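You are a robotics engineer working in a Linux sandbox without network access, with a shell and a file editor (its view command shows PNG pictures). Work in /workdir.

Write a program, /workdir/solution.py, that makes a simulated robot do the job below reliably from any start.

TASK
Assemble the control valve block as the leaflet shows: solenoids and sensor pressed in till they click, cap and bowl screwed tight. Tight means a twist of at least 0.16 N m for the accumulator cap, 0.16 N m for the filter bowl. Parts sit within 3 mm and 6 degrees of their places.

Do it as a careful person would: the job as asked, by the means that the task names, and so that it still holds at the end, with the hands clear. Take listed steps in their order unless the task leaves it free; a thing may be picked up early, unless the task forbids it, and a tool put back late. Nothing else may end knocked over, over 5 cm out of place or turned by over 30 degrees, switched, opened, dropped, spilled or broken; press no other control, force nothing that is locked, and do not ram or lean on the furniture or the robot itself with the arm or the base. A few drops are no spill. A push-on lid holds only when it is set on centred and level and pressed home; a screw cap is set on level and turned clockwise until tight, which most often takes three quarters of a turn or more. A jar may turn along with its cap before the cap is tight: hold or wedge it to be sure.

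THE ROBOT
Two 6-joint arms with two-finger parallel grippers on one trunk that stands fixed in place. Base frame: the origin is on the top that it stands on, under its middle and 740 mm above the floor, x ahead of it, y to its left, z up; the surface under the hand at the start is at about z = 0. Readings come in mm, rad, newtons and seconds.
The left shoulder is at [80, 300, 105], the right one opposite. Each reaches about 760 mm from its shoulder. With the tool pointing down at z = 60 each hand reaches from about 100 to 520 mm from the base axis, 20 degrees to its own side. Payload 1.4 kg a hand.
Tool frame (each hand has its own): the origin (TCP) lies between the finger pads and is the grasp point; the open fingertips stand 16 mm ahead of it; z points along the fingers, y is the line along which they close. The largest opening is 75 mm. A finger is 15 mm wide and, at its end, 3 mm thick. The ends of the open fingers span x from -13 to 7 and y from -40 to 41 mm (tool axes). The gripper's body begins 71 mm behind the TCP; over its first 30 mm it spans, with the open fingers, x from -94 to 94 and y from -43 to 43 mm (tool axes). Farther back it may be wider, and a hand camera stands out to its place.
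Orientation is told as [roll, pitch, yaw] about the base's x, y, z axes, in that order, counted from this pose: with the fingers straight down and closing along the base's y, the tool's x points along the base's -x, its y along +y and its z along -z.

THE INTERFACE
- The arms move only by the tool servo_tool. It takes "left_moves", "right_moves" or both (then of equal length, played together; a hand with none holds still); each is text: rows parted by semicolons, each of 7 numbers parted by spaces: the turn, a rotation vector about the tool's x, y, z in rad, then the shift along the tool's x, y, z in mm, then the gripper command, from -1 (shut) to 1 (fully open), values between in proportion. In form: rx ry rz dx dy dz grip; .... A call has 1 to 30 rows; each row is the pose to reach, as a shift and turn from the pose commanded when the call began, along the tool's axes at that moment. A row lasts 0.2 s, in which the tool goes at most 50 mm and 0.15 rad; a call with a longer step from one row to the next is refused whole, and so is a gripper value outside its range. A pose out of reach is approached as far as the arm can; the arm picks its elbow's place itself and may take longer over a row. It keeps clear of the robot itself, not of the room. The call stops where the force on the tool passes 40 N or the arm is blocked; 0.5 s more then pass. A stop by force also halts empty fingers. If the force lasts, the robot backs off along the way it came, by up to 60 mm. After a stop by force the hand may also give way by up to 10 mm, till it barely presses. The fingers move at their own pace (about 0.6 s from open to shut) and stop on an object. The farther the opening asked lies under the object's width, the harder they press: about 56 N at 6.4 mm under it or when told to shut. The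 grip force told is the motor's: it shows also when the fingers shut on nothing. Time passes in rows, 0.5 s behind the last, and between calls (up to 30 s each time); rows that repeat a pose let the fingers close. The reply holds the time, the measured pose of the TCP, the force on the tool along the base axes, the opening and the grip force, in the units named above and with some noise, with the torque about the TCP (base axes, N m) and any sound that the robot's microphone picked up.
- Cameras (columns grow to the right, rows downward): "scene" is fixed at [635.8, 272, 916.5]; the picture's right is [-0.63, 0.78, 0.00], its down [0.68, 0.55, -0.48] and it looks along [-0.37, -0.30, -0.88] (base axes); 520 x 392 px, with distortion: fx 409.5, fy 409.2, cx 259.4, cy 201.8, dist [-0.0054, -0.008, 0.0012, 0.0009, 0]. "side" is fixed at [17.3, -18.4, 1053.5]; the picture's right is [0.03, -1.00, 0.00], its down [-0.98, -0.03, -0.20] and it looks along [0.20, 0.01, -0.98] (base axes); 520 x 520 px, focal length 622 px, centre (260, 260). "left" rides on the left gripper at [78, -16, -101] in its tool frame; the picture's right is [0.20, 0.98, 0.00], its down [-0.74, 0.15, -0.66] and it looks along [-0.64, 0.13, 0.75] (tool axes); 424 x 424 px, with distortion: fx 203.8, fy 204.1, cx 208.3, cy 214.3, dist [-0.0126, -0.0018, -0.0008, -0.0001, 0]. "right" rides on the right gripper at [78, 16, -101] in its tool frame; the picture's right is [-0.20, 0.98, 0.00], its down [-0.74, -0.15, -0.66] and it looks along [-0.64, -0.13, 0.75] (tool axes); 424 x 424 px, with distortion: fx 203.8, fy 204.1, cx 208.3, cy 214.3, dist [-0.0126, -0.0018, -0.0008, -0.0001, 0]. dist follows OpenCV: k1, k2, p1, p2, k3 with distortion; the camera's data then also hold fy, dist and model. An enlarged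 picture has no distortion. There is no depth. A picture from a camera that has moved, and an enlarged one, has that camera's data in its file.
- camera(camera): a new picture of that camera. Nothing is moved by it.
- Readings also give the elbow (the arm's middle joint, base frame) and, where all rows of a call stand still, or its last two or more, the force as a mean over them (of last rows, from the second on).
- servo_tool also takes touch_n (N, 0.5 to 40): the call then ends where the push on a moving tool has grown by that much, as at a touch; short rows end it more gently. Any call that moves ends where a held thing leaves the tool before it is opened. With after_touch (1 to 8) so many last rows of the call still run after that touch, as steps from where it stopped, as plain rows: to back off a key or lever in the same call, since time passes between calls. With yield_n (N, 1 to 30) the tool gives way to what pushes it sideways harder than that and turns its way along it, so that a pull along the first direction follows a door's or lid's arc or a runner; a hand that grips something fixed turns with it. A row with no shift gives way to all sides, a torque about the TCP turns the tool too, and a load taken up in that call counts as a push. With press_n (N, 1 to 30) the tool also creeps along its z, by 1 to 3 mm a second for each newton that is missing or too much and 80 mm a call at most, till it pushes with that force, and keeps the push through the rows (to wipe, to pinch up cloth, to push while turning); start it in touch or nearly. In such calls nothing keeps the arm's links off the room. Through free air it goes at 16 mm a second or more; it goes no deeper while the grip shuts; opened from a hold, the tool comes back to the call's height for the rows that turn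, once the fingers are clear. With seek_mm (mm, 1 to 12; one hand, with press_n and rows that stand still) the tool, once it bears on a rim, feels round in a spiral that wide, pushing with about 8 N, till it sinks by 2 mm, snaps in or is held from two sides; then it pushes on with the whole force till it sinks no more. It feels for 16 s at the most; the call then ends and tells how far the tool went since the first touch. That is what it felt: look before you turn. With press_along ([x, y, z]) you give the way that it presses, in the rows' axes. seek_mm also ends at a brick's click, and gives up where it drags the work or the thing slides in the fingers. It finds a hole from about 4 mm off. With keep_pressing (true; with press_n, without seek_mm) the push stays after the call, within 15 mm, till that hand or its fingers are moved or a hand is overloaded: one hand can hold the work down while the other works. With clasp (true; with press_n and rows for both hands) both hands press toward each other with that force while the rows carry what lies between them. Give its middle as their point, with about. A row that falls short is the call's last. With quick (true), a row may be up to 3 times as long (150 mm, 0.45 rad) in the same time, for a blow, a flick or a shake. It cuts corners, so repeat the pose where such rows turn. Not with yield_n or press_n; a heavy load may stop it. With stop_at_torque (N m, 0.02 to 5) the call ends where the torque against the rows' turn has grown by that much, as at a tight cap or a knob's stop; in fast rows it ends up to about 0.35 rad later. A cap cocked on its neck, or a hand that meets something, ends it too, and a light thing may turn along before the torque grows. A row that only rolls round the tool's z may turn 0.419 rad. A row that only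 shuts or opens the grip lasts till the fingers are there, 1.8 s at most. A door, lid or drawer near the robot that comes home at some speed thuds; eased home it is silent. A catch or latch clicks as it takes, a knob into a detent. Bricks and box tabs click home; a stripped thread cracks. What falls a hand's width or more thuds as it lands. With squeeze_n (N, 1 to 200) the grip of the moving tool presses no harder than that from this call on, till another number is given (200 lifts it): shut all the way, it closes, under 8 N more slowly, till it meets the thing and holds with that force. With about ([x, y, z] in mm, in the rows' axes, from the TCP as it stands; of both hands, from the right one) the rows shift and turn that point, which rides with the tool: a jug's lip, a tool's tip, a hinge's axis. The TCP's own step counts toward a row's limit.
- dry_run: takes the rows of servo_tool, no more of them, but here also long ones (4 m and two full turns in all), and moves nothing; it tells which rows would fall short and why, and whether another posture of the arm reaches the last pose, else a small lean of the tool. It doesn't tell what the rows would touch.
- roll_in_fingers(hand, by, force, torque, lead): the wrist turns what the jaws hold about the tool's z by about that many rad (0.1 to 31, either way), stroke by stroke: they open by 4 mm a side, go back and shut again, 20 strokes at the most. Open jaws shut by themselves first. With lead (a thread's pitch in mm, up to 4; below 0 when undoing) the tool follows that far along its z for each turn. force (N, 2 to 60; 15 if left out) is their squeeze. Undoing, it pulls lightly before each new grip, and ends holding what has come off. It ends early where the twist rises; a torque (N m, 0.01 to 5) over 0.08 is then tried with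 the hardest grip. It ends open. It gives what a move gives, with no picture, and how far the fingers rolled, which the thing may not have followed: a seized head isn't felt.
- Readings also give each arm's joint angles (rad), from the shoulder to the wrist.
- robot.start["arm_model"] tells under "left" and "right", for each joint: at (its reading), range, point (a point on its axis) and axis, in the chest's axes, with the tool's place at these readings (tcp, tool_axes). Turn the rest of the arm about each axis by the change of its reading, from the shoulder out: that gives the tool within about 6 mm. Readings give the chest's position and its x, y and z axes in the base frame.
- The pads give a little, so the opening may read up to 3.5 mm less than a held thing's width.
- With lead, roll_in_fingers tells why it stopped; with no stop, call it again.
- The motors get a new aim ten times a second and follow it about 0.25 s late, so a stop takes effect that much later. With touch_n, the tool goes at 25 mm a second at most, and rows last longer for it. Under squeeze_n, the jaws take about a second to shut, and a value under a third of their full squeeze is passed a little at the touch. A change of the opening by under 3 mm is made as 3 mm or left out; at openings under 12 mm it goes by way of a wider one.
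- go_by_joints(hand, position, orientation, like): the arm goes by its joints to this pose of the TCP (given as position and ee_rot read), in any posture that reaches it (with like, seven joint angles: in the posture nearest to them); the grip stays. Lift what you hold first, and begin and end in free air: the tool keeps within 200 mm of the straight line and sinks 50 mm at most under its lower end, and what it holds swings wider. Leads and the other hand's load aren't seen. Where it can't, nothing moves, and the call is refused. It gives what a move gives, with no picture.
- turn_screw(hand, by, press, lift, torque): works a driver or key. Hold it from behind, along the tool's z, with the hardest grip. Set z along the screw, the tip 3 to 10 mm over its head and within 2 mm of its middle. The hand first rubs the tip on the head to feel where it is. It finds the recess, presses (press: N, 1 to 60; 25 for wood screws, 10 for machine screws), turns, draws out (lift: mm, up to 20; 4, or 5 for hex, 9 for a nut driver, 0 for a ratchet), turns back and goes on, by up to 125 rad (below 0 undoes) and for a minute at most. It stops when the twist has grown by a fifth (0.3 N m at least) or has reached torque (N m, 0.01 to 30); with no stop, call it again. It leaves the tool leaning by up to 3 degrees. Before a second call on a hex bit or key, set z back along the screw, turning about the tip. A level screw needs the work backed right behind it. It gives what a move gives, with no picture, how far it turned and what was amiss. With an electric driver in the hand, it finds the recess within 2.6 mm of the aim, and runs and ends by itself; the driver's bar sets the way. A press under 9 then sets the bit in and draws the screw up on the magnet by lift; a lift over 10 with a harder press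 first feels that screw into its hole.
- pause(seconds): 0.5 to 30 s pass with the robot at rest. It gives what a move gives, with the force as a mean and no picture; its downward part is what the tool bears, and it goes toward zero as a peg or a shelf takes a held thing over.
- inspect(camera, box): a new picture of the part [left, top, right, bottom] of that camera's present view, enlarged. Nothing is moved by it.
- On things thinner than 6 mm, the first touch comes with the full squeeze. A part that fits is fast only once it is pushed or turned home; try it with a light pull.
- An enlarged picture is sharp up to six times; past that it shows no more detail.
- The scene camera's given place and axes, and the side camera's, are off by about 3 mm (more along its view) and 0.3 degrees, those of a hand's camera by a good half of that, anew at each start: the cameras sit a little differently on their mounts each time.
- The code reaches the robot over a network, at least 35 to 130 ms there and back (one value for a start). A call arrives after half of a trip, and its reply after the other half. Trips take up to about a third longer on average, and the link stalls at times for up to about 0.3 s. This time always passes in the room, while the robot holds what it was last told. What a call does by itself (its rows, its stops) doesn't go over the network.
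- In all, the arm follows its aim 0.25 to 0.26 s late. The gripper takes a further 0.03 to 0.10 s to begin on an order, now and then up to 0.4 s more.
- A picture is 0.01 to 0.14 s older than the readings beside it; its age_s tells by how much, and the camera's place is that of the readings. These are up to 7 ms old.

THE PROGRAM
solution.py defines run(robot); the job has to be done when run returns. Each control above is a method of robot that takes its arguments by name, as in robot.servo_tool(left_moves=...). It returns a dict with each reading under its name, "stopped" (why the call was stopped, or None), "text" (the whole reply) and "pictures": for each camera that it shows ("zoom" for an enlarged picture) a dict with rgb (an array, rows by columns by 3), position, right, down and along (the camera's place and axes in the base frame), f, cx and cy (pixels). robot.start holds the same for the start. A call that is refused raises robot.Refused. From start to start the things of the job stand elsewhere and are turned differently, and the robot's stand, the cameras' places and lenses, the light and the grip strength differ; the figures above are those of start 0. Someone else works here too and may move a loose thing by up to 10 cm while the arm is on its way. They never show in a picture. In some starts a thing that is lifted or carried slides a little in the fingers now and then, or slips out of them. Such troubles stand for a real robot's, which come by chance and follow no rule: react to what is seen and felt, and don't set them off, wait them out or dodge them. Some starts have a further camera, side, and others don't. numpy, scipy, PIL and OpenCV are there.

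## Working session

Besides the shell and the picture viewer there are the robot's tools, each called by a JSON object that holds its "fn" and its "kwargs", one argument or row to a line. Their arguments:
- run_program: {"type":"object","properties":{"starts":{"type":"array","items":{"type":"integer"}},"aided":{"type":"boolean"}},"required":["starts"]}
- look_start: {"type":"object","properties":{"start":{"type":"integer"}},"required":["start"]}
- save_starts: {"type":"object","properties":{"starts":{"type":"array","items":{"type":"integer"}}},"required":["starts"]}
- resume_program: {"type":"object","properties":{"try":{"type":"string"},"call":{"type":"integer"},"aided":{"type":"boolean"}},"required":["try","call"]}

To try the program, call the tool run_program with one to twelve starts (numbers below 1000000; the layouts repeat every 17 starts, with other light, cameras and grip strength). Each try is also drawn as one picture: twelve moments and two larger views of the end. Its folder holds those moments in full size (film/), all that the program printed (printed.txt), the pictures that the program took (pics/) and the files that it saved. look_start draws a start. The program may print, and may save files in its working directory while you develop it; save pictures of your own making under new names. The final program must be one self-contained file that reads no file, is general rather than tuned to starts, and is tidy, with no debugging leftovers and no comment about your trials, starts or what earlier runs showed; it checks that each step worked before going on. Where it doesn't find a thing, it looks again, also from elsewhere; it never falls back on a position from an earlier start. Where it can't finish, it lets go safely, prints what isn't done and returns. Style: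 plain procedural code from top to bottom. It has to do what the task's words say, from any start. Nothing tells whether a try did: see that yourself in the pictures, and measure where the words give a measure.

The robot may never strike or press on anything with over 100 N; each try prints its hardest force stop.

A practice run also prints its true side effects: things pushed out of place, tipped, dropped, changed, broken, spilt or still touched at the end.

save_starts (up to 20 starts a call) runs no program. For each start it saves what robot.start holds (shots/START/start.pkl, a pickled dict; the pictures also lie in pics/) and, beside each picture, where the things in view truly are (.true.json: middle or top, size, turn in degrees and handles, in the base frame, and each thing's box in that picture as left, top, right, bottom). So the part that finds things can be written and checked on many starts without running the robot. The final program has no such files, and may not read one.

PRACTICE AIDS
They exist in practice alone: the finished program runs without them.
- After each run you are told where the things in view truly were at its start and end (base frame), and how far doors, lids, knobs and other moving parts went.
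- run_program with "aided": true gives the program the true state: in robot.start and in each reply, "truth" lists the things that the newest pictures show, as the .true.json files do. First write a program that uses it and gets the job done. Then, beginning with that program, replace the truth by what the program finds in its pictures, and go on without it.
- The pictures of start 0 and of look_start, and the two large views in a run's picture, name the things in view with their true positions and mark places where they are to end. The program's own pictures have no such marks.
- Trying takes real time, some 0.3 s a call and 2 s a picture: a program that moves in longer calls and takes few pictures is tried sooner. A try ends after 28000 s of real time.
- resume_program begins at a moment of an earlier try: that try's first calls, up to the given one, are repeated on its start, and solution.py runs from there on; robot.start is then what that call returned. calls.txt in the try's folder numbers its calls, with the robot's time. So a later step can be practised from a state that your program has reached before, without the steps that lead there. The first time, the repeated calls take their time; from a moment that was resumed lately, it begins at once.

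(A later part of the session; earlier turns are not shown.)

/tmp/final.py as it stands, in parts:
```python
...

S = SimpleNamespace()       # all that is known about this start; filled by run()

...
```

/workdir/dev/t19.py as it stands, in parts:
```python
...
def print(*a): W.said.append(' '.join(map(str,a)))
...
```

```bash
cd /workdir; cat src/b_pics.py
```

```text
# ---------------------------------------------------------------- pictures

# A finger's corners in the tool frame; y counts outward from its pad.
FINGER = np.array([(7, 0, 17), (7, 3.5, 17), (-5, 0, 17), (-5, 3.5, 17), (7, 7.5, -6), (-25, 7.5, -6), (-25, 0, -6),
                   (8, 27, -52), (8, 2, -52), (-66, 2, -52), (-66, 27, -52), (8, 27, -68), (8, 2, -68)], float)
PALM = np.array([(x, y, z) for x in (-94, 8) for y in (-44, 44) for z in (-60, -140)], float)


def project(view, points):
    """Pixel positions of points in the base frame."""
    local = (points - view.pose[:3, 3]) @ view.pose[:3, :3]
    depth = np.maximum(local[..., 2], 1.0)
    x, y = local[..., 0] / depth, local[..., 1] / depth
    k1, k2, p1, p2 = view.dist[:4]
    r2 = np.minimum(x * x + y * y, 4.0)
    scale = 1 + k1 * r2 + k2 * r2 * r2
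    return np.stack([(x * scale + 2 * p1 * x * y + p2 * (r2 + 2 * x * x)) * view.focal[0] + view.centre[0],
                     (y * scale + 2 * p2 * x * y + p1 * (r2 + 2 * y * y)) * view.focal[1] + view.centre[1]], -1)


def pixels_at(image, uv):
    """The nearest pixels; beyond the picture, its border."""
    column = np.clip(np.rint(uv[..., 0]), 0, image.shape[1] - 1).astype(np.intp)
    row = np.clip(np.rint(uv[..., 1]), 0, image.shape[0] - 1).astype(np.intp)
    return image[row, column]


def cover(mask, view, points, margin):
    """Clear the mask where the hull of these points shows."""
    hull = cv2.convexHull(np.clip(np.rint(project(view, points)), -9000, 9000).astype(np.int32))
    cv2.fillConvexPoly(mask, hull, 0)
    cv2.polylines(mask, [hull], True, 0, max(1, int(2 * margin)))


def camera_pose(view, estimate):
    mount = estimate[ARM_TERMS[view.hand]][12:]
    return true_pose(view.hand, view.read, estimate) @ nudged(view.mount, mount)


def make_view(hand, picture):
    """A hand camera's picture with its calibrated pose and the mask of what the gripper leaves free."""
    arm = S.arms[hand]
    axes = Rotation.from_matrix(np.c_[picture['right'], picture['down'], picture['along']]).as_matrix()
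    view = SimpleNamespace(
        hand=hand, read=arm.read, mount=inverse(arm.read) @ pose(picture['position'], axes),
        focal=np.array([picture['f'], picture.get('fy', picture['f'])]),
        centre=np.array([picture['cx'], picture['cy']]) - 0.5, dist=picture.get('dist', np.zeros(5)),
        rgb=picture['rgb'].astype(np.float32), maps=None)
    view.free = np.zeros(view.rgb.shape[:2], np.uint8)
    view.free[3:-3, 3:-3] = 1
    view.pose = nudged(view.mount, S.estimate[ARM_TERMS[hand]][12:])
    margin = view.focal[0] / 100
    for side in (1, -1):
        finger = (FINGER + [0, arm.width / 2, 0]) * [1, side, 1]
        cover(view.free, view, finger[:7], margin)
        cover(view.free, view, finger[4:], margin)
    cover(view.free, view, np.r_[PALM, PALM * [1, 1.6, 1] - [0, 0, 8]], margin)
    view.pose = camera_pose(view, S.estimate)
    return view


def snap(hand, point=None, span=None):
    """A picture from a hand's camera: the whole one, or one enlarged to span so many mm about a point."""
    arm = S.arms[hand]
    if point is None:
        arm.view = make_view(hand, S.robot.camera(camera=hand)['pictures'][hand])
        return arm.view
    whole = SimpleNamespace(**vars(arm.view))
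    whole.read = arm.read
    whole.pose = camera_pose(whole, S.estimate)
    size = whole.free.shape[0]
    half = np.clip(span / 2 * whole.focal[0] / ((point - whole.pose[:3, 3]) @ whole.pose[:3, 2]), 36, size / 2 - 1)
    middle = np.clip(project(whole, point), half, size - half)
    box = [int(v) for v in (*(middle - half), *(middle + half))]
    return make_view(hand, S.robot.inspect(camera=hand, box=box)['pictures']['zoom'])


def find_edges(view, points, tangents, tints, reach):
    """For each outline point: its pixel, its normal, how far along that the picture's edge lies, and if it has one."""
    uv = project(view, points)
    along = unit(project(view, points + 0.1 * tangents) - uv)
    normal = np.c_[along[:, 1], -along[:, 0]]
    steps = np.arange(-np.ceil(reach) - 1.5, np.ceil(reach) + 1.6, 0.5)
    line = uv[:, None] + steps[:, None] * normal[:, None]
    colours = sum(cv2.remap(view.rgb, (line + k * along[:, None]).astype(np.float32), None, cv2.INTER_CUBIC)
                  for k in (-1, 0, 1)) / 3
    jump = (colours[:, 3:] - colours[:, :-3]) / (colours.mean((1, 2))[:, None, None] + 40)
    steps = (steps[3:] + steps[:-3]) / 2
    strength = np.where(tints.any(1)[:, None], np.einsum('nsc,nc->ns', jump, unit(tints)), np.linalg.norm(jump, axis=2))
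    peak = (strength[:, 1:-1] >= strength[:, :-2]) & (strength[:, 1:-1] > strength[:, 2:]) & (strength[:, 1:-1] > 0.06)
    merit = peak * np.sqrt(np.abs(strength[:, 1:-1])) * np.exp(-(steps[1:-1] / reach) ** 2)
    rows, best = np.arange(len(uv)), merit.argmax(1) + 1
    before, top, after = strength[rows, best - 1], strength[rows, best], strength[rows, best + 1]
    found = merit.max(1) > 0
    offset = steps[best] + 0.25 * (before - after) / np.minimum(before - 2 * top + after, -1e-6)
    return uv, normal, np.where(found, offset, 0.0), found


def fit_outline(views, outline, start, spread, reaches, prior=None):
    """Move a thing's pose until its outline lies on the pictures' edges.

    outline(T, eye) gives points, tangents and tints in the thing's own frame for a camera at eye. spread is the
    covariance of the pose about prior. Gives the pose, its information, and the share of the outline that matched:
    in all, and among the edges of the direction that matched least.
    """
    T, prior, stiffness = start, start if prior is None else prior, np.linalg.inv(spread)
    result = SimpleNamespace(pose=T, information=np.zeros((6, 6)), share=0.0, least=0.0, matched=0)
    for reach in reaches:
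        slopes, offsets, normals, shown, facing = [], [], [], 0, 1e-6 * np.eye(2)
        for view, mask in views:
            points, tangents, tints = outline(T, view.pose[:3, 3])
            points, tangents = carry(T, points), tangents @ T[:3, :3].T
            seen = pixels_at(mask, project(view, points)) > 0
            if seen.any():
                points = points[seen]
                zoom = (view.focal[0] / 204) ** (1 if reach > 1.5 else 0.5)
                uv, normal, offset, found = find_edges(view, points, tangents[seen], tints[seen], reach * zoom)
                slope = np.stack([((project(view, points + 0.01 * e) - uv) * normal).sum(1) for e in np.eye(3)], 1)
                slopes.append(np.c_[slope, np.cross(points - T[:3, 3], slope)][found] * 100 / zoom)
                offsets.append(offset[found] / zoom)
                normals.append(normal[found])
                shown, facing = shown + seen.sum(), facing + normal.T @ normal
        if shown < 8:
            return result
        slope, offset = np.vstack(slopes), np.concatenate(offsets)
        step, miss, pull = np.zeros(6), offset, stiffness @ difference(prior, T)
        for scale in (0.6 * reach, 0.35 * reach, 0.2 * reach, 0.2 * reach):
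            weight = 1 / (1 + (miss / scale) ** 2) ** 2 / (0.5 * reach) ** 2
            information = slope.T @ (slope * weight[:, None])
            step = np.linalg.solve(information + stiffness, slope.T @ (weight * offset) + pull)
            miss = offset - slope @ step
        T = nudged(T, step)
        good = np.vstack(normals)[np.abs(miss) < 0.45 * reach]
        result = SimpleNamespace(pose=T, information=information, share=len(good) / shown, matched=len(good),
                                 least=np.linalg.eigvals(np.linalg.solve(facing, good.T @ good)).real.min())
    return result


def spread_of(shift, angle):
    return np.diag(np.r_[np.broadcast_to(shift, 3), np.broadcast_to(angle, 3)] ** 2)


@lru_cache(None)
def rims(kind):
    return np.vstack([circle((0, 0, z), r, 12)[0] for r, z, _ in PROFILES[kind] if r])


def part_hull(kind, T):
    return carry(T, rims(kind))


def clear_mask(view, skip=None, others=()):
    """What the gripper and the known parts leave free to be seen."""
    mask = view.free.copy()
    for part in [p for p in S.parts if p is not skip and p.pose is not None] + list(others):
        if (part.pose[:3, 3] - view.pose[:3, 3]) @ view.pose[:3, 2] > 40:
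            cover(mask, view, part_hull(part.kind, part.pose), view.focal[0] / 100)
    return mask


# ---------------------------------------------------------------- the block

@lru_cache(None)
def block_edges():
    plain = np.zeros(3)
    x0, x1, y0, y1 = BLOCK_FACE
    edges = []
    for colour, (x, y) in BORES.items():
        tint = np.array(RING_TINT[colour])
        edges += [(*circle((x, y, 0), 17.4, 48), tint), (*circle((x, y, 0), 14.5, 48), -tint)]
    edges += [(*circle((*SENSOR_PORT, 0), 5.1, 16), plain),
              (*circle((*ACCUMULATOR, NECK_TOP), 13.0, 24), plain), (*circle((*FILTER, NECK_TOP), 15.1, 24), plain)]
    edges += [(*segment((x, y0 + 8, 0), (x, y1 - 8, 0), 70), plain) for x in (x0, x1)]
    edges += [(*segment((x0 + 8, y, 0), (x1 - 8, y, 0), 36), plain) for y in (y0, y1)]
    return (np.vstack([e[0] for e in edges]), np.vstack([e[1] for e in edges]),
            np.vstack([np.tile(e[2], (len(e[0]), 1)) for e in edges]))


def search_rings(view, xs, ys, yaws):
    """The block pose among those given that best lays the four coloured rings on the picture, and its merit."""
    r, g, b = np.moveaxis(np.log(view.rgb + 25), 2, 0)
    hues = {'green': g - (r + b) / 2, 'red': r - (g + b) / 2, 'blue': b - (r + g) / 2, 'yellow': (r + g) / 2 - b}
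    grid = np.stack(np.meshgrid(xs, ys, [BLOCK_TOP], indexing='ij'), -1).reshape(-1, 1, 3)
    merits = np.zeros((len(yaws), len(grid)))
    for colour, centre in BORES.items():
        hue = cv2.GaussianBlur(hues[colour], (0, 0), 0.7)
        ridge = np.minimum(cv2.morphologyEx(hue, cv2.MORPH_TOPHAT, np.ones((11, 11))), 0.35) / 0.35 * view.free
        ridge = cv2.GaussianBlur(cv2.dilate(ridge, np.ones((3, 3))), (0, 0), 1.0) * view.free
        ring = circle((*centre, 0), 16, 14)[0]
        for merit, yaw in zip(merits, yaws):
            merit += pixels_at(ridge, project(view, grid + ring @ about_z(yaw).T)).mean(1) ** 2 / 4
    k, i = np.unravel_index(merits.argmax(), merits.shape)
    return pose(grid[i, 0], about_z(yaws[k])), merits[k, i]


def seen_block(view, estimate):
    """Where the block would show in a view, by another estimate than the one that the view's pose rests on."""
    return view.pose @ inverse(camera_pose(view, estimate)) @ block_pose(estimate)


def block_slopes(view, estimate):
    """How the seen block pose changes with each term of the estimate."""
    here, slopes = seen_block(view, estimate), np.zeros((6, len(estimate)))
    for i in [0, 1, 2, *range(len(estimate))[ARM_TERMS[view.hand]]]:
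        slopes[:, i] = difference(seen_block(view, estimate + 1e-5 * np.eye(len(estimate))[i]), here) / 1e-5
    return slopes


def sight_block(view, closer=(), others=()):
    """Fit the block in a view and its enlargements and learn from it. Gives its pose as that view has it, or None."""
    views = [view, *closer]
    for each in views:
        each.pose = camera_pose(view, S.estimate)
    expected, slopes = block_pose(), block_slopes(view, S.estimate)
    joints = slopes[:, ARM_TERMS[view.hand]][:, :6] * JOINT_SCATTER
    scatter = joints @ joints.T + spread_of(0.1, 0.0007)
    spread = slopes @ S.covariance @ slopes.T + scatter
    doubt, start = np.sqrt(np.trace(spread[:2, :2])), expected
    reaches = [3, 2, 1.5, 1.2, 1]
    if doubt > 3:
        near = np.arange(-1, 1.01, 1 / 14) * min(3.5 * doubt, 42)
        start, merit = search_rings(view, S.estimate[0] + near, S.estimate[1] + near,
                                    S.estimate[2] + np.arange(-0.18, 0.19, 0.03))
        if merit < 0.25:
            return None
        reaches = [6, 6, 4] + reaches
    fit = fit_outline([(each, clear_mask(each, others=others)) for each in views], lambda T, eye: block_edges(),
                      start, 2 * spread, reaches, expected)
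    if fit.matched < (200 if doubt > 3 else 60) or fit.share < 0.5:
        return None
    noise = np.linalg.inv(fit.information + 1e-3 * np.linalg.inv(spread)) + scatter
    estimate = S.estimate
    for _ in range(3 if doubt > 3 else 1):
        slopes = block_slopes(view, estimate)
        gain = S.covariance @ slopes.T @ np.linalg.inv(slopes @ S.covariance @ slopes.T + noise)
        surprise = difference(fit.pose, seen_block(view, estimate)) + slopes @ (estimate - S.estimate)
        estimate = S.estimate + gain @ surprise
    S.estimate, S.covariance = estimate, S.covariance - gain @ slopes @ S.covariance
    seen = inverse(view.pose) @ fit.pose
    for each in views:
        each.pose = camera_pose(view, S.estimate)
    return view.pose @ seen
```

```bash
cd /workdir; sed -i 's/# all that is known about this start; filled by run()/# all that is known about the robot and the scene; filled by begin()/' src/a_base.py; python3 dev/final.py /workdir/solution.py; cp solution.py dev/final_043.py; python3 -m py_compile solution.py
```

```text
unused top: ['run']
unused local search_rings {'merit'}
unused local sight_block {'T', 'eye'}
undefined attempt {'tries'}
unused attrs {None} 2061 lines
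```

{"fn": "run_program", "kwargs": {
  "starts": [1000,2001,3002,4003,5004,6005,7006,8007,9008,10009,11010,12011]
}}

```text
start 1000: the program ran to its end; ended at 1231 s after 868 calls; force stops 0; side effects: none; picture: runs/043_start1000/film.png
truly, at the start (base frame, mm): green valve spool middle [420.0, 149.0, 28.0], turned 129.0 degrees; red valve spool middle [260.0, 275.0, 32.0], turned -90.0 degrees; blue valve spool middle [333.0, 316.0, 28.0], turned 156.0 degrees; yellow valve spool middle [260.0, 235.0, 32.0], turned -90.0 degrees; accumulator piston middle [417.0, -133.0, 17.0], turned 2.0 degrees; filter cartridge middle [245.0, 330.0, 23.0], turned 67.0 degrees; shift solenoid middle [260.0, -295.0, 27.0], turned -24.0 degrees; shift solenoid middle [491.0, -84.0, 27.0], turned -91.0 degrees; shift solenoid middle [168.0, -200.0, 27.0], turned -150.0 degrees; shift solenoid middle [413.0, -325.0, 27.0], turned 131.0 degrees; accumulator cap middle [428.0, 74.0, 14.0], turned -9.0 degrees; filter bowl middle [96.0, -77.0, 26.0], turned 57.0 degrees; pressure sensor middle [302.0, -194.0, 22.0], turned -54.0 degrees; small seal box middle [635.0, -470.0, 24.0], turned -92.0 degrees; small seal bin middle [653.0, -470.0, 38.0], turned -91.0 degrees; leaflet middle [637.0, -41.0, 133.0], turned -86.0 degrees
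truly, at the end (base frame, mm): green valve spool middle [278.0, 31.0, 44.0], turned 103.0 degrees; red valve spool middle [278.0, -23.0, 44.0], turned -141.0 degrees; blue valve spool middle [278.0, -77.0, 44.0], turned 93.0 degrees; yellow valve spool middle [278.0, -131.0, 44.0], turned -138.0 degrees; accumulator piston middle [340.0, 25.0, 61.0], turned 43.0 degrees; filter cartridge middle [340.0, -58.0, 79.0], turned 66.0 degrees; shift solenoid middle [278.0, -77.0, 77.0], turned 54.0 degrees; shift solenoid middle [278.0, 31.0, 77.0], turned -70.0 degrees; shift solenoid middle [278.0, -23.0, 77.0], turned -137.0 degrees; shift solenoid middle [278.0, -131.0, 77.0], turned -102.0 degrees; accumulator cap middle [340.0, 25.0, 70.0], turned -22.0 degrees; filter bowl middle [340.0, -58.0, 82.0], turned 18.0 degrees; pressure sensor middle [340.0, -132.0, 66.0], turned -116.0 degrees; small seal box middle [635.0, -470.0, 24.0], turned -92.0 degrees; small plug box middle [635.0, -600.0, 24.0], turned -90.0 degrees; small seal bin middle [653.0, -470.0, 38.0], turned -91.0 degrees
All parts are fitted.

start 2001: the program ran to its end; ended at 1155 s after 844 calls; force stops 0; side effects: none; picture: runs/043_start2001/film.png
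truly, at the start (base frame, mm): green valve spool middle [415.0, -155.0, 28.0], turned -47.0 degrees; red valve spool middle [260.0, 175.0, 32.0], turned -90.0 degrees; blue valve spool middle [339.0, 106.0, 28.0], turned -38.0 degrees; yellow valve spool middle [260.0, 135.0, 32.0], turned -90.0 degrees; accumulator piston middle [111.0, 185.0, 17.0], turned 35.0 degrees; filter cartridge middle [459.0, 206.0, 23.0], turned 4.0 degrees; shift solenoid middle [125.0, -168.0, 27.0], turned 163.0 degrees; shift solenoid middle [481.0, -398.0, 27.0], turned -70.0 degrees; shift solenoid middle [169.0, -434.0, 27.0], turned 96.0 degrees; shift solenoid middle [453.0, -234.0, 27.0], turned 59.0 degrees; accumulator cap middle [144.0, 69.0, 14.0], turned 139.0 degrees; filter bowl middle [447.0, 125.0, 26.0], turned 25.0 degrees; pressure sensor middle [251.0, -370.0, 22.0], turned 98.0 degrees; leaflet middle [633.0, -130.0, 133.0], turned -82.0 degrees; small seal box middle [635.0, -570.0, 24.0], turned -92.0 degrees; small seal bin middle [653.0, -570.0, 38.0], turned -91.0 degrees
truly, at the end (base frame, mm): green valve spool middle [278.0, -69.0, 44.0], turned -22.0 degrees; red valve spool middle [278.0, -123.0, 44.0], turned -126.0 degrees; blue valve spool middle [278.0, -177.0, 44.0], turned -63.0 degrees; yellow valve spool middle [278.0, -231.0, 44.0], turned -138.0 degrees; accumulator piston middle [340.0, -75.0, 61.0], turned 17.0 degrees; filter cartridge middle [340.0, -158.0, 79.0], turned -43.0 degrees; shift solenoid middle [278.0, -69.0, 77.0], turned -149.0 degrees; shift solenoid middle [278.0, -231.0, 77.0], turned 13.0 degrees; shift solenoid middle [278.0, -177.0, 77.0], turned -120.0 degrees; shift solenoid middle [278.0, -123.0, 77.0],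 turned 94.0 degrees; accumulator cap middle [340.0, -75.0, 70.0], turned 99.0 degrees; filter bowl middle [340.0, -158.0, 82.0], turned 4.0 degrees; pressure sensor middle [340.0, -232.0, 66.0], turned 166.0 degrees; small seal box middle [635.0, -570.0, 24.0], turned -92.0 degrees; small seal bin middle [653.0, -570.0, 38.0], turned -91.0 degrees
All parts are fitted.

start 3002: the program ran to its end; ended at 1167 s after 845 calls; force stops 0; side effects: none; picture: runs/043_start3002/film.png
truly, at the start (base frame, mm): green valve spool middle [232.0, 125.0, 28.0], turned 71.0 degrees; red valve spool middle [260.0, 175.0, 32.0], turned -90.0 degrees; blue valve spool middle [420.0, -9.0, 28.0], turned 155.0 degrees; yellow valve spool middle [260.0, 135.0, 32.0], turned -90.0 degrees; accumulator piston middle [175.0, -98.0, 17.0], turned 144.0 degrees; filter cartridge middle [87.0, 26.0, 23.0], turned -35.0 degrees; shift solenoid middle [161.0, -205.0, 27.0], turned 106.0 degrees; shift solenoid middle [91.0, -455.0, 27.0], turned 106.0 degrees; shift solenoid middle [322.0, -325.0, 27.0], turned -52.0 degrees; shift solenoid middle [376.0, -519.0, 27.0], turned 36.0 degrees; accumulator cap middle [73.0, -95.0, 14.0], turned 4.0 degrees; filter bowl middle [358.0, 110.0, 26.0], turned -156.0 degrees; pressure sensor middle [232.0, -388.0, 22.0], turned -117.0 degrees; leaflet middle [602.0, -66.0, 133.0], turned -78.0 degrees; small seal box middle [635.0, -570.0, 24.0], turned -92.0 degrees; small seal bin middle [653.0, -570.0, 38.0], turned -91.0 degrees
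truly, at the end (base frame, mm): green valve spool middle [278.0, -69.0, 44.0], turned 96.0 degrees; red valve spool middle [278.0, -123.0, 44.0], turned -122.0 degrees; blue valve spool middle [278.0, -177.0, 44.0], turned 166.0 degrees; yellow valve spool middle [278.0, -231.0, 44.0], turned -142.0 degrees; accumulator piston middle [340.0, -75.0, 61.0], turned 122.0 degrees; filter cartridge middle [340.0, -158.0, 79.0], turned 41.0 degrees; shift solenoid middle [278.0, -69.0, 77.0], turned 124.0 degrees; shift solenoid middle [278.0, -177.0, 77.0], turned -88.0 degrees; shift solenoid middle [278.0, -123.0, 77.0], turned -42.0 degrees; shift solenoid middle [278.0, -231.0, 77.0], turned 138.0 degrees; accumulator cap middle [340.0, -75.0, 70.0], turned -10.0 degrees; filter bowl middle [340.0, -158.0, 82.0], turned 177.0 degrees; pressure sensor middle [340.0, -232.0, 66.0], turned -50.0 degrees; small seal box middle [635.0, -570.0, 24.0], turned -92.0 degrees; small seal bin middle [653.0, -570.0, 38.0], turned -91.0 degrees
All parts are fitted.

start 4003: the program ran to its end; ended at 1180 s after 843 calls; force stops 0; side effects: none; picture: runs/043_start4003/film.png
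truly, at the start (base frame, mm): green valve spool middle [405.0, 198.0, 28.0], turned -21.0 degrees; red valve spool middle [260.0, 275.0, 32.0], turned -90.0 degrees; blue valve spool middle [382.0, 235.0, 28.0], turned 150.0 degrees; yellow valve spool middle [260.0, 235.0, 32.0], turned -90.0 degrees; accumulator piston middle [197.0, 77.0, 17.0], turned -82.0 degrees; filter cartridge middle [423.0, 76.0, 23.0], turned 134.0 degrees; shift solenoid middle [159.0, -49.0, 27.0], turned -168.0 degrees; shift solenoid middle [319.0, -322.0, 27.0], turned -95.0 degrees; shift solenoid middle [228.0, -267.0, 27.0], turned -24.0 degrees; shift solenoid middle [308.0, -260.0, 27.0], turned -173.0 degrees; accumulator cap middle [139.0, 137.0, 14.0], turned -140.0 degrees; filter bowl middle [533.0, 325.0, 26.0], turned -63.0 degrees; pressure sensor middle [384.0, -57.0, 22.0], turned -33.0 degrees; small seal box middle [635.0, -470.0, 24.0], turned -92.0 degrees; small seal bin middle [653.0, -470.0, 38.0], turned -91.0 degrees; leaflet middle [594.0, 0.0, 133.0], turned -82.0 degrees
truly, at the end (base frame, mm): green valve spool middle [278.0, 31.0, 44.0], turned -38.0 degrees; red valve spool middle [278.0, -23.0, 44.0], turned -144.0 degrees; blue valve spool middle [278.0, -77.0, 44.0], turned 101.0 degrees; yellow valve spool middle [278.0, -131.0, 44.0], turned -136.0 degrees; accumulator piston middle [340.0, 25.0, 61.0], turned -103.0 degrees; filter cartridge middle [340.0, -58.0, 79.0], turned 114.0 degrees; shift solenoid middle [278.0, 31.0, 77.0], turned -145.0 degrees; shift solenoid middle [278.0, -131.0, 77.0], turned -20.0 degrees; shift solenoid middle [278.0, -77.0, 77.0], turned -25.0 degrees; shift solenoid middle [278.0, -23.0, 77.0], turned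 -103.0 degrees; accumulator cap middle [340.0, 25.0, 70.0], turned -169.0 degrees; filter bowl middle [340.0, -58.0, 82.0], turned -119.0 degrees; pressure sensor middle [340.0, -132.0, 66.0], turned -67.0 degrees; small seal box middle [635.0, -470.0, 24.0], turned -92.0 degrees; small plug box middle [635.0, -600.0, 24.0], turned -90.0 degrees; small seal bin middle [653.0, -470.0, 38.0], turned -91.0 degrees
All parts are fitted.

start 5004: the program ran to its end; ended at 1184 s after 846 calls; force stops 0; side effects: none; picture: runs/043_start5004/film.png
truly, at the start (base frame, mm): green valve spool middle [373.0, -29.0, 28.0], turned 106.0 degrees; red valve spool middle [210.0, 225.0, 32.0], turned -90.0 degrees; blue valve spool middle [154.0, 59.0, 28.0], turned 123.0 degrees; yellow valve spool middle [210.0, 185.0, 32.0], turned -90.0 degrees; accumulator piston middle [382.0, -189.0, 17.0], turned -16.0 degrees; filter cartridge middle [356.0, 70.0, 23.0], turned 48.0 degrees; shift solenoid middle [213.0, -439.0, 27.0], turned 33.0 degrees; shift solenoid middle [372.0, -107.0, 27.0], turned 106.0 degrees; shift solenoid middle [70.0, -131.0, 27.0], turned 172.0 degrees; shift solenoid middle [223.0, -310.0, 27.0], turned -68.0 degrees; accumulator cap middle [92.0, 79.0, 14.0], turned -29.0 degrees; filter bowl middle [350.0, 185.0, 26.0], turned -160.0 degrees; pressure sensor middle [127.0, -250.0, 22.0], turned 3.0 degrees; leaflet middle [563.0, -163.0, 133.0], turned -105.0 degrees; small seal box middle [585.0, -520.0, 24.0], turned -92.0 degrees; small seal bin middle [603.0, -520.0, 38.0], turned -91.0 degrees
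truly, at the end (base frame, mm): green valve spool middle [228.0, -19.0, 44.0], turned 90.0 degrees; red valve spool middle [228.0, -73.0, 44.0], turned -120.0 degrees; blue valve spool middle [228.0, -127.0, 44.0], turned 96.0 degrees; yellow valve spool middle [228.0, -181.0, 44.0], turned -127.0 degrees; accumulator piston middle [290.0, -25.0, 61.0], turned 15.0 degrees; filter cartridge middle [290.0, -108.0, 79.0], turned 54.0 degrees; shift solenoid middle [228.0, -181.0, 77.0], turned 142.0 degrees; shift solenoid middle [228.0, -19.0, 77.0], turned 139.0 degrees; shift solenoid middle [228.0, -73.0, 77.0], turned -158.0 degrees; shift solenoid middle [228.0, -127.0, 77.0], turned 22.0 degrees; accumulator cap middle [290.0, -25.0, 70.0], turned -107.0 degrees; filter bowl middle [290.0, -108.0, 82.0], turned 161.0 degrees; pressure sensor middle [290.0, -182.0, 66.0], turned -31.0 degrees; small seal box middle [585.0, -520.0, 24.0], turned -92.0 degrees; small seal bin middle [603.0, -520.0, 38.0], turned -91.0 degrees; small plug box middle [585.0, -650.0, 24.0], turned -90.0 degrees
All parts are fitted.

start 6005: the program ran to its end; ended at 1176 s after 843 calls; force stops 0; side effects: none; picture: runs/043_start6005/film.png
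truly, at the start (base frame, mm): green valve spool middle [170.0, 249.0, 28.0], turned 70.0 degrees; red valve spool middle [260.0, 275.0, 32.0], turned -90.0 degrees; blue valve spool middle [155.0, -32.0, 28.0], turned 36.0 degrees; yellow valve spool middle [260.0, 235.0, 32.0], turned -90.0 degrees; accumulator piston middle [442.0, 199.0, 17.0], turned 94.0 degrees; filter cartridge middle [247.0, 341.0, 23.0], turned -48.0 degrees; shift solenoid middle [222.0, -175.0, 27.0], turned -9.0 degrees; shift solenoid middle [481.0, -278.0, 27.0], turned -169.0 degrees; shift solenoid middle [408.0, -387.0, 27.0], turned -29.0 degrees; shift solenoid middle [450.0, -94.0, 27.0], turned -9.0 degrees; accumulator cap middle [185.0, 23.0, 14.0], turned -153.0 degrees; filter bowl middle [449.0, 321.0, 26.0], turned 167.0 degrees; pressure sensor middle [242.0, -353.0, 22.0], turned -98.0 degrees; small seal bin middle [653.0, -470.0, 38.0], turned -91.0 degrees; leaflet middle [609.0, 28.0, 133.0], turned -88.0 degrees; small plug box middle [635.0, -600.0, 24.0], turned -90.0 degrees
truly, at the end (base frame, mm): green valve spool middle [278.0, 31.0, 44.0], turned -35.0 degrees; red valve spool middle [278.0, -23.0, 44.0], turned -147.0 degrees; blue valve spool middle [278.0, -77.0, 44.0], turned 52.0 degrees; yellow valve spool middle [278.0, -131.0, 44.0], turned -144.0 degrees; accumulator piston middle [340.0, 25.0, 61.0], turned 66.0 degrees; shift solenoid middle [278.0, 31.0, 77.0], turned 53.0 degrees; shift solenoid middle [278.0, -77.0, 77.0], turned -118.0 degrees; shift solenoid middle [278.0, -131.0, 77.0], turned 57.0 degrees; shift solenoid middle [278.0, -23.0, 77.0], turned 6.0 degrees; accumulator cap middle [340.0, 25.0, 70.0], turned -172.0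 degrees; filter bowl middle [340.0, -58.0, 82.0], turned 111.0 degrees; pressure sensor middle [340.0, -132.0, 66.0], turned -17.0 degrees; small seal box middle [635.0, -470.0, 24.0], turned -92.0 degrees; small plug box middle [635.0, -600.0, 24.0], turned -90.0 degrees; small seal bin middle [653.0, -470.0, 38.0], turned -91.0 degrees; small plug bin middle [653.0, -600.0, 38.0], turned -89.0 degrees
All parts are fitted.

start 7006: the program ran to its end; ended at 1170 s after 845 calls; force stops 0; side effects: none; picture: runs/043_start7006/film.png
truly, at the start (base frame, mm): green valve spool middle [445.0, 89.0, 28.0], turned -59.0 degrees; red valve spool middle [260.0, 375.0, 32.0], turned -90.0 degrees; blue valve spool middle [336.0, 274.0, 28.0], turned -1.0 degrees; yellow valve spool middle [260.0, 335.0, 32.0], turned -90.0 degrees; accumulator piston middle [178.0, 152.0, 17.0], turned -48.0 degrees; filter cartridge middle [526.0, 359.0, 23.0], turned 41.0 degrees; shift solenoid middle [335.0, -129.0, 27.0], turned -61.0 degrees; shift solenoid middle [432.0, -57.0, 27.0], turned -170.0 degrees; shift solenoid middle [103.0, -43.0, 27.0], turned 63.0 degrees; shift solenoid middle [91.0, -147.0, 27.0], turned 106.0 degrees; accumulator cap middle [442.0, 38.0, 14.0], turned -95.0 degrees; filter bowl middle [335.0, 453.0, 26.0], turned 145.0 degrees; pressure sensor middle [179.0, 41.0, 22.0], turned 3.0 degrees; small seal box middle [635.0, -370.0, 24.0], turned -92.0 degrees; small seal bin middle [653.0, -370.0, 38.0], turned -91.0 degrees; small plug box middle [635.0, -500.0, 24.0], turned -90.0 degrees
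truly, at the end (base frame, mm): green valve spool middle [278.0, 131.0, 44.0], turned -67.0 degrees; red valve spool middle [278.0, 77.0, 44.0], turned -130.0 degrees; blue valve spool middle [278.0, 23.0, 44.0], turned -48.0 degrees; yellow valve spool middle [278.0, -31.0, 44.0], turned -158.0 degrees; accumulator piston middle [340.0, 125.0, 61.0], turned -54.0 degrees; shift solenoid middle [278.0, 23.0, 77.0], turned -38.0 degrees; shift solenoid middle [278.0, 131.0, 77.0], turned -140.0 degrees; shift solenoid middle [278.0, 77.0, 77.0], turned 44.0 degrees; shift solenoid middle [278.0, -31.0, 77.0], turned 127.0 degrees; accumulator cap middle [340.0, 125.0, 70.0], turned -41.0 degrees; filter bowl middle [340.0, 42.0, 82.0], turned 73.0 degrees; pressure sensor middle [340.0, -32.0, 66.0], turned 11.0 degrees; small plug box middle [635.0, -500.0, 24.0], turned -90.0 degrees; small seal box middle [635.0, -370.0, 24.0], turned -92.0 degrees; small plug bin middle [653.0, -500.0, 38.0], turned -89.0 degrees; small seal bin middle [653.0, -370.0, 38.0], turned -91.0 degrees
All parts are fitted.

start 8007: the program ran to its end; ended at 1213 s after 848 calls; force stops 0; side effects: none; picture: runs/043_start8007/film.png
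truly, at the start (base frame, mm): green valve spool middle [445.0, -72.0, 28.0], turned -124.0 degrees; red valve spool middle [260.0, 275.0, 32.0], turned -90.0 degrees; blue valve spool middle [406.0, 82.0, 28.0], turned 60.0 degrees; yellow valve spool middle [260.0, 235.0, 32.0], turned -90.0 degrees; accumulator piston middle [483.0, 157.0, 17.0], turned 163.0 degrees; filter cartridge middle [176.0, 47.0, 23.0], turned -176.0 degrees; shift solenoid middle [175.0, -48.0, 27.0], turned 51.0 degrees; shift solenoid middle [431.0, -131.0, 27.0], turned -118.0 degrees; shift solenoid middle [339.0, -286.0, 27.0], turned -105.0 degrees; shift solenoid middle [433.0, -258.0, 27.0], turned 65.0 degrees; accumulator cap middle [478.0, 267.0, 14.0], turned -172.0 degrees; filter bowl middle [369.0, 154.0, 26.0], turned -75.0 degrees; pressure sensor middle [108.0, -24.0, 22.0], turned -28.0 degrees; leaflet middle [595.0, -125.0, 133.0], turned -87.0 degrees; small seal box middle [635.0, -470.0, 24.0], turned -92.0 degrees; small seal bin middle [653.0, -470.0, 38.0], turned -91.0 degrees
truly, at the end (base frame, mm): green valve spool middle [278.0, 31.0, 44.0], turned -99.0 degrees; red valve spool middle [278.0, -23.0, 44.0], turned -147.0 degrees; blue valve spool middle [278.0, -77.0, 44.0], turned 57.0 degrees; yellow valve spool middle [278.0, -131.0, 44.0], turned -146.0 degrees; filter cartridge middle [340.0, -58.0, 79.0], turned 153.0 degrees; shift solenoid middle [278.0, 31.0, 77.0], turned 73.0 degrees; shift solenoid middle [278.0, -23.0, 77.0], turned -134.0 degrees; shift solenoid middle [278.0, -77.0, 77.0], turned -54.0 degrees; shift solenoid middle [278.0, -131.0, 77.0], turned 105.0 degrees; accumulator cap middle [340.0, 25.0, 70.0], turned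 148.0 degrees; filter bowl middle [340.0, -58.0, 82.0], turned -102.0 degrees; pressure sensor middle [340.0, -132.0, 66.0], turned -76.0 degrees; small seal box middle [635.0, -470.0, 24.0], turned -92.0 degrees; small plug box middle [635.0, -600.0, 24.0], turned -90.0 degrees; small seal bin middle [653.0, -470.0, 38.0], turned -91.0 degrees
All parts are fitted.

start 9008: the program ran to its end; ended at 1199 s after 850 calls; force stops 0; side effects: none; picture: runs/043_start9008/film.png
truly, at the start (base frame, mm): green valve spool middle [135.0, 437.0, 28.0], turned -20.0 degrees; red valve spool middle [260.0, 375.0, 32.0], turned -90.0 degrees; blue valve spool middle [328.0, -152.0, 28.0], turned -7.0 degrees; yellow valve spool middle [260.0, 335.0, 32.0], turned -90.0 degrees; accumulator piston middle [353.0, 249.0, 17.0], turned 99.0 degrees; filter cartridge middle [458.0, 50.0, 23.0], turned 0.0 degrees; shift solenoid middle [201.0, 88.0, 27.0], turned -53.0 degrees; shift solenoid middle [310.0, -102.0, 27.0], turned -165.0 degrees; shift solenoid middle [112.0, -143.0, 27.0], turned 110.0 degrees; shift solenoid middle [462.0, -219.0, 27.0], turned -39.0 degrees; accumulator cap middle [433.0, 355.0, 14.0], turned 0.0 degrees; filter bowl middle [453.0, 144.0, 26.0], turned 33.0 degrees; pressure sensor middle [233.0, 2.0, 22.0], turned -46.0 degrees; small seal box middle [635.0, -370.0, 24.0], turned -92.0 degrees; small seal bin middle [653.0, -370.0, 38.0], turned -91.0 degrees; small plug box middle [635.0, -500.0, 24.0], turned -90.0 degrees
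truly, at the end (base frame, mm): green valve spool middle [278.0, 131.0, 44.0], turned -55.0 degrees; red valve spool middle [278.0, 77.0, 44.0], turned -146.0 degrees; blue valve spool middle [278.0, 23.0, 44.0], turned 19.0 degrees; yellow valve spool middle [278.0, -31.0, 44.0], turned -154.0 degrees; accumulator piston middle [340.0, 125.0, 61.0], turned 77.0 degrees; filter cartridge middle [340.0, 42.0, 79.0], turned -28.0 degrees; shift solenoid middle [278.0, 131.0, 77.0], turned -78.0 degrees; shift solenoid middle [278.0, 77.0, 77.0], turned 173.0 degrees; shift solenoid middle [278.0, 23.0, 77.0], turned 133.0 degrees; shift solenoid middle [278.0, -31.0, 77.0], turned 16.0 degrees; accumulator cap middle [340.0, 125.0, 70.0], turned -39.0 degrees; filter bowl middle [340.0, 42.0, 82.0], turned 22.0 degrees; pressure sensor middle [340.0, -32.0, 66.0], turned -1.0 degrees; small plug box middle [635.0, -500.0, 24.0], turned -90.0 degrees; small seal box middle [635.0, -370.0, 24.0], turned -92.0 degrees; small plug bin middle [653.0, -500.0, 38.0], turned -89.0 degrees
All parts are fitted.

start 10009: the program ran to its end; ended at 1155 s after 839 calls; force stops 0; side effects: none; picture: runs/043_start10009/film.png
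truly, at the start (base frame, mm): green valve spool middle [404.0, 234.0, 28.0], turned 156.0 degrees; red valve spool middle [260.0, 275.0, 32.0], turned -90.0 degrees; blue valve spool middle [125.0, 207.0, 28.0], turned -13.0 degrees; yellow valve spool middle [260.0, 235.0, 32.0], turned -90.0 degrees; accumulator piston middle [427.0, -110.0, 17.0], turned 8.0 degrees; filter cartridge middle [464.0, -58.0, 23.0], turned 88.0 degrees; shift solenoid middle [113.0, -98.0, 27.0], turned -136.0 degrees; shift solenoid middle [460.0, -352.0, 27.0], turned -33.0 degrees; shift solenoid middle [152.0, 11.0, 27.0], turned -172.0 degrees; shift solenoid middle [164.0, -62.0, 27.0], turned -95.0 degrees; accumulator cap middle [377.0, 285.0, 14.0], turned -66.0 degrees; filter bowl middle [200.0, 203.0, 26.0], turned -12.0 degrees; pressure sensor middle [416.0, -64.0, 22.0], turned -41.0 degrees; small seal box middle [635.0, -470.0, 24.0], turned -92.0 degrees; leaflet middle [623.0, -63.0, 133.0], turned -83.0 degrees; small seal bin middle [653.0, -470.0, 38.0], turned -91.0 degrees
truly, at the end (base frame, mm): green valve spool middle [278.0, 31.0, 44.0], turned 120.0 degrees; red valve spool middle [278.0, -23.0, 44.0], turned -73.0 degrees; blue valve spool middle [278.0, -77.0, 44.0], turned -122.0 degrees; yellow valve spool middle [278.0, -131.0, 44.0], turned -152.0 degrees; accumulator piston middle [340.0, 25.0, 61.0], turned 12.0 degrees; filter cartridge middle [340.0, -58.0, 79.0], turned 97.0 degrees; shift solenoid middle [278.0, -77.0, 77.0], turned 167.0 degrees; shift solenoid middle [278.0, -131.0, 77.0], turned 46.0 degrees; shift solenoid middle [278.0, 31.0, 77.0], turned -151.0 degrees; shift solenoid middle [278.0, -23.0, 77.0], turned -94.0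 degrees; accumulator cap middle [340.0, 25.0, 70.0], turned -66.0 degrees; filter bowl middle [340.0, -58.0, 82.0], turned -63.0 degrees; pressure sensor middle [340.0, -132.0, 66.0], turned -52.0 degrees; small seal box middle [635.0, -470.0, 24.0], turned -92.0 degrees; small plug box middle [635.0, -600.0, 24.0], turned -90.0 degrees; small seal bin middle [653.0, -470.0, 38.0], turned -91.0 degrees
All parts are fitted.

start 11010: the program ran to its end; ended at 1112 s after 815 calls; force stops 0; side effects: none; picture: runs/043_start11010/film.png
truly, at the start (base frame, mm): green valve spool middle [195.0, 185.0, 28.0], turned -131.0 degrees; red valve spool middle [260.0, 575.0, 32.0], turned -90.0 degrees; blue valve spool middle [182.0, 335.0, 28.0], turned -13.0 degrees; yellow valve spool middle [260.0, 535.0, 32.0], turned -90.0 degrees; accumulator piston middle [116.0, 417.0, 17.0], turned 49.0 degrees; filter cartridge middle [447.0, 515.0, 23.0], turned -128.0 degrees; shift solenoid middle [285.0, -125.0, 27.0], turned 164.0 degrees; shift solenoid middle [402.0, -43.0, 27.0], turned 59.0 degrees; shift solenoid middle [256.0, -31.0, 27.0], turned -164.0 degrees; shift solenoid middle [281.0, 37.0, 27.0], turned -56.0 degrees; accumulator cap middle [127.0, 185.0, 14.0], turned -120.0 degrees; filter bowl middle [453.0, 382.0, 26.0], turned -97.0 degrees; pressure sensor middle [207.0, 54.0, 22.0], turned -157.0 degrees; leaflet middle [626.0, 251.0, 133.0], turned -87.0 degrees; small plug box middle [635.0, -300.0, 24.0], turned -90.0 degrees; small plug bin middle [653.0, -300.0, 38.0], turned -89.0 degrees
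truly, at the end (base frame, mm): green valve spool middle [278.0, 331.0, 44.0], turned -115.0 degrees; red valve spool middle [278.0, 277.0, 44.0], turned -167.0 degrees; blue valve spool middle [278.0, 223.0, 44.0], turned -144.0 degrees; yellow valve spool middle [278.0, 169.0, 44.0], turned -173.0 degrees; accumulator piston middle [340.0, 325.0, 61.0], turned 48.0 degrees; filter cartridge middle [340.0, 242.0, 79.0], turned -168.0 degrees; shift solenoid middle [278.0, 169.0, 77.0], turned 153.0 degrees; shift solenoid middle [278.0, 223.0, 77.0], turned 128.0 degrees; shift solenoid middle [278.0, 277.0, 77.0], turned -170.0 degrees; shift solenoid middle [278.0, 331.0, 77.0], turned 2.0 degrees; accumulator cap middle [340.0, 325.0, 70.0], turned -97.0 degrees; filter bowl middle [340.0, 242.0, 82.0], turned -95.0 degrees; pressure sensor middle [340.0, 168.0, 66.0], turned -123.0 degrees; leaflet middle [626.0, 251.0, 133.0], turned -87.0 degrees; small plug box middle [635.0, -300.0, 24.0], turned -90.0 degrees
All parts are fitted.

start 12011: the program ran to its end; ended at 1156 s after 865 calls; force stops 0; side effects: none; picture: runs/043_start12011/film.png
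truly, at the start (base frame, mm): green valve spool middle [140.0, 223.0, 28.0], turned 79.0 degrees; red valve spool middle [260.0, 375.0, 32.0], turned -90.0 degrees; blue valve spool middle [225.0, 84.0, 28.0], turned -107.0 degrees; yellow valve spool middle [260.0, 335.0, 32.0], turned -90.0 degrees; accumulator piston middle [448.0, 189.0, 17.0], turned -99.0 degrees; filter cartridge middle [456.0, 287.0, 23.0], turned -133.0 degrees; shift solenoid middle [160.0, -253.0, 27.0], turned -26.0 degrees; shift solenoid middle [137.0, -40.0, 27.0], turned 101.0 degrees; shift solenoid middle [188.0, 20.0, 27.0], turned 94.0 degrees; shift solenoid middle [334.0, -196.0, 27.0], turned -64.0 degrees; accumulator cap middle [356.0, 262.0, 14.0], turned 24.0 degrees; filter bowl middle [470.0, 97.0, 26.0], turned -157.0 degrees; pressure sensor middle [378.0, -319.0, 22.0], turned -16.0 degrees; small seal box middle [635.0, -370.0, 24.0], turned -92.0 degrees; small seal bin middle [653.0, -370.0, 38.0], turned -91.0 degrees; leaflet middle [637.0, 6.0, 133.0], turned -93.0 degrees
truly, at the end (base frame, mm): green valve spool middle [278.0, 131.0, 44.0], turned 170.0 degrees; red valve spool middle [278.0, 77.0, 44.0], turned -140.0 degrees; blue valve spool middle [278.0, 23.0, 44.0], turned -159.0 degrees; yellow valve spool middle [278.0, -31.0, 44.0], turned -168.0 degrees; accumulator piston middle [340.0, 125.0, 61.0], turned -114.0 degrees; filter cartridge middle [340.0, 42.0, 79.0], turned -168.0 degrees; shift solenoid middle [278.0, -31.0, 77.0], turned -36.0 degrees; shift solenoid middle [278.0, 77.0, 77.0], turned 116.0 degrees; shift solenoid middle [278.0, 131.0, 77.0], turned 122.0 degrees; shift solenoid middle [278.0, 23.0, 77.0], turned -29.0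 degrees; accumulator cap middle [340.0, 125.0, 70.0], turned -1.0 degrees; filter bowl middle [340.0, 42.0, 82.0], turned -148.0 degrees; pressure sensor middle [340.0, -32.0, 66.0], turned 13.0 degrees; small plug box middle [635.0, -500.0, 24.0], turned -90.0 degrees; small seal box middle [635.0, -370.0, 24.0], turned -92.0 degrees; small plug bin middle [653.0, -500.0, 38.0], turned -89.0 degrees
Trouble: the cartridge is not where it was
All parts are fitted.
```

```bash
cd /workdir; python3 - <<'EOF'
import glob,os
from PIL import Image, ImageDraw
rows=[]
for run in ('043_start8007','043_start6005','043_start7006'):
    fs=sorted(glob.glob('runs/%s/pics/*zoom*.png'%run),key=lambda f:int(os.path.basename(f).split('_')[0]))
    print(run,len(fs),os.path.basename(fs[0]))
    rows.append(fs[:36])
W=Image.new('RGB',(12*128,9*128))
for r,fs in enumerate(rows):
    for i,f in enumerate(fs):
        W.paste(Image.open(f).convert('RGB').resize((128,128)),((i%12)*128,(3*r+i//12)*128))
W.save('/tmp/z.png')
EOF
```

```text
043_start8007 102 070_zoom.png
043_start6005 102 068_zoom.png
043_start7006 103 068_zoom.png
```

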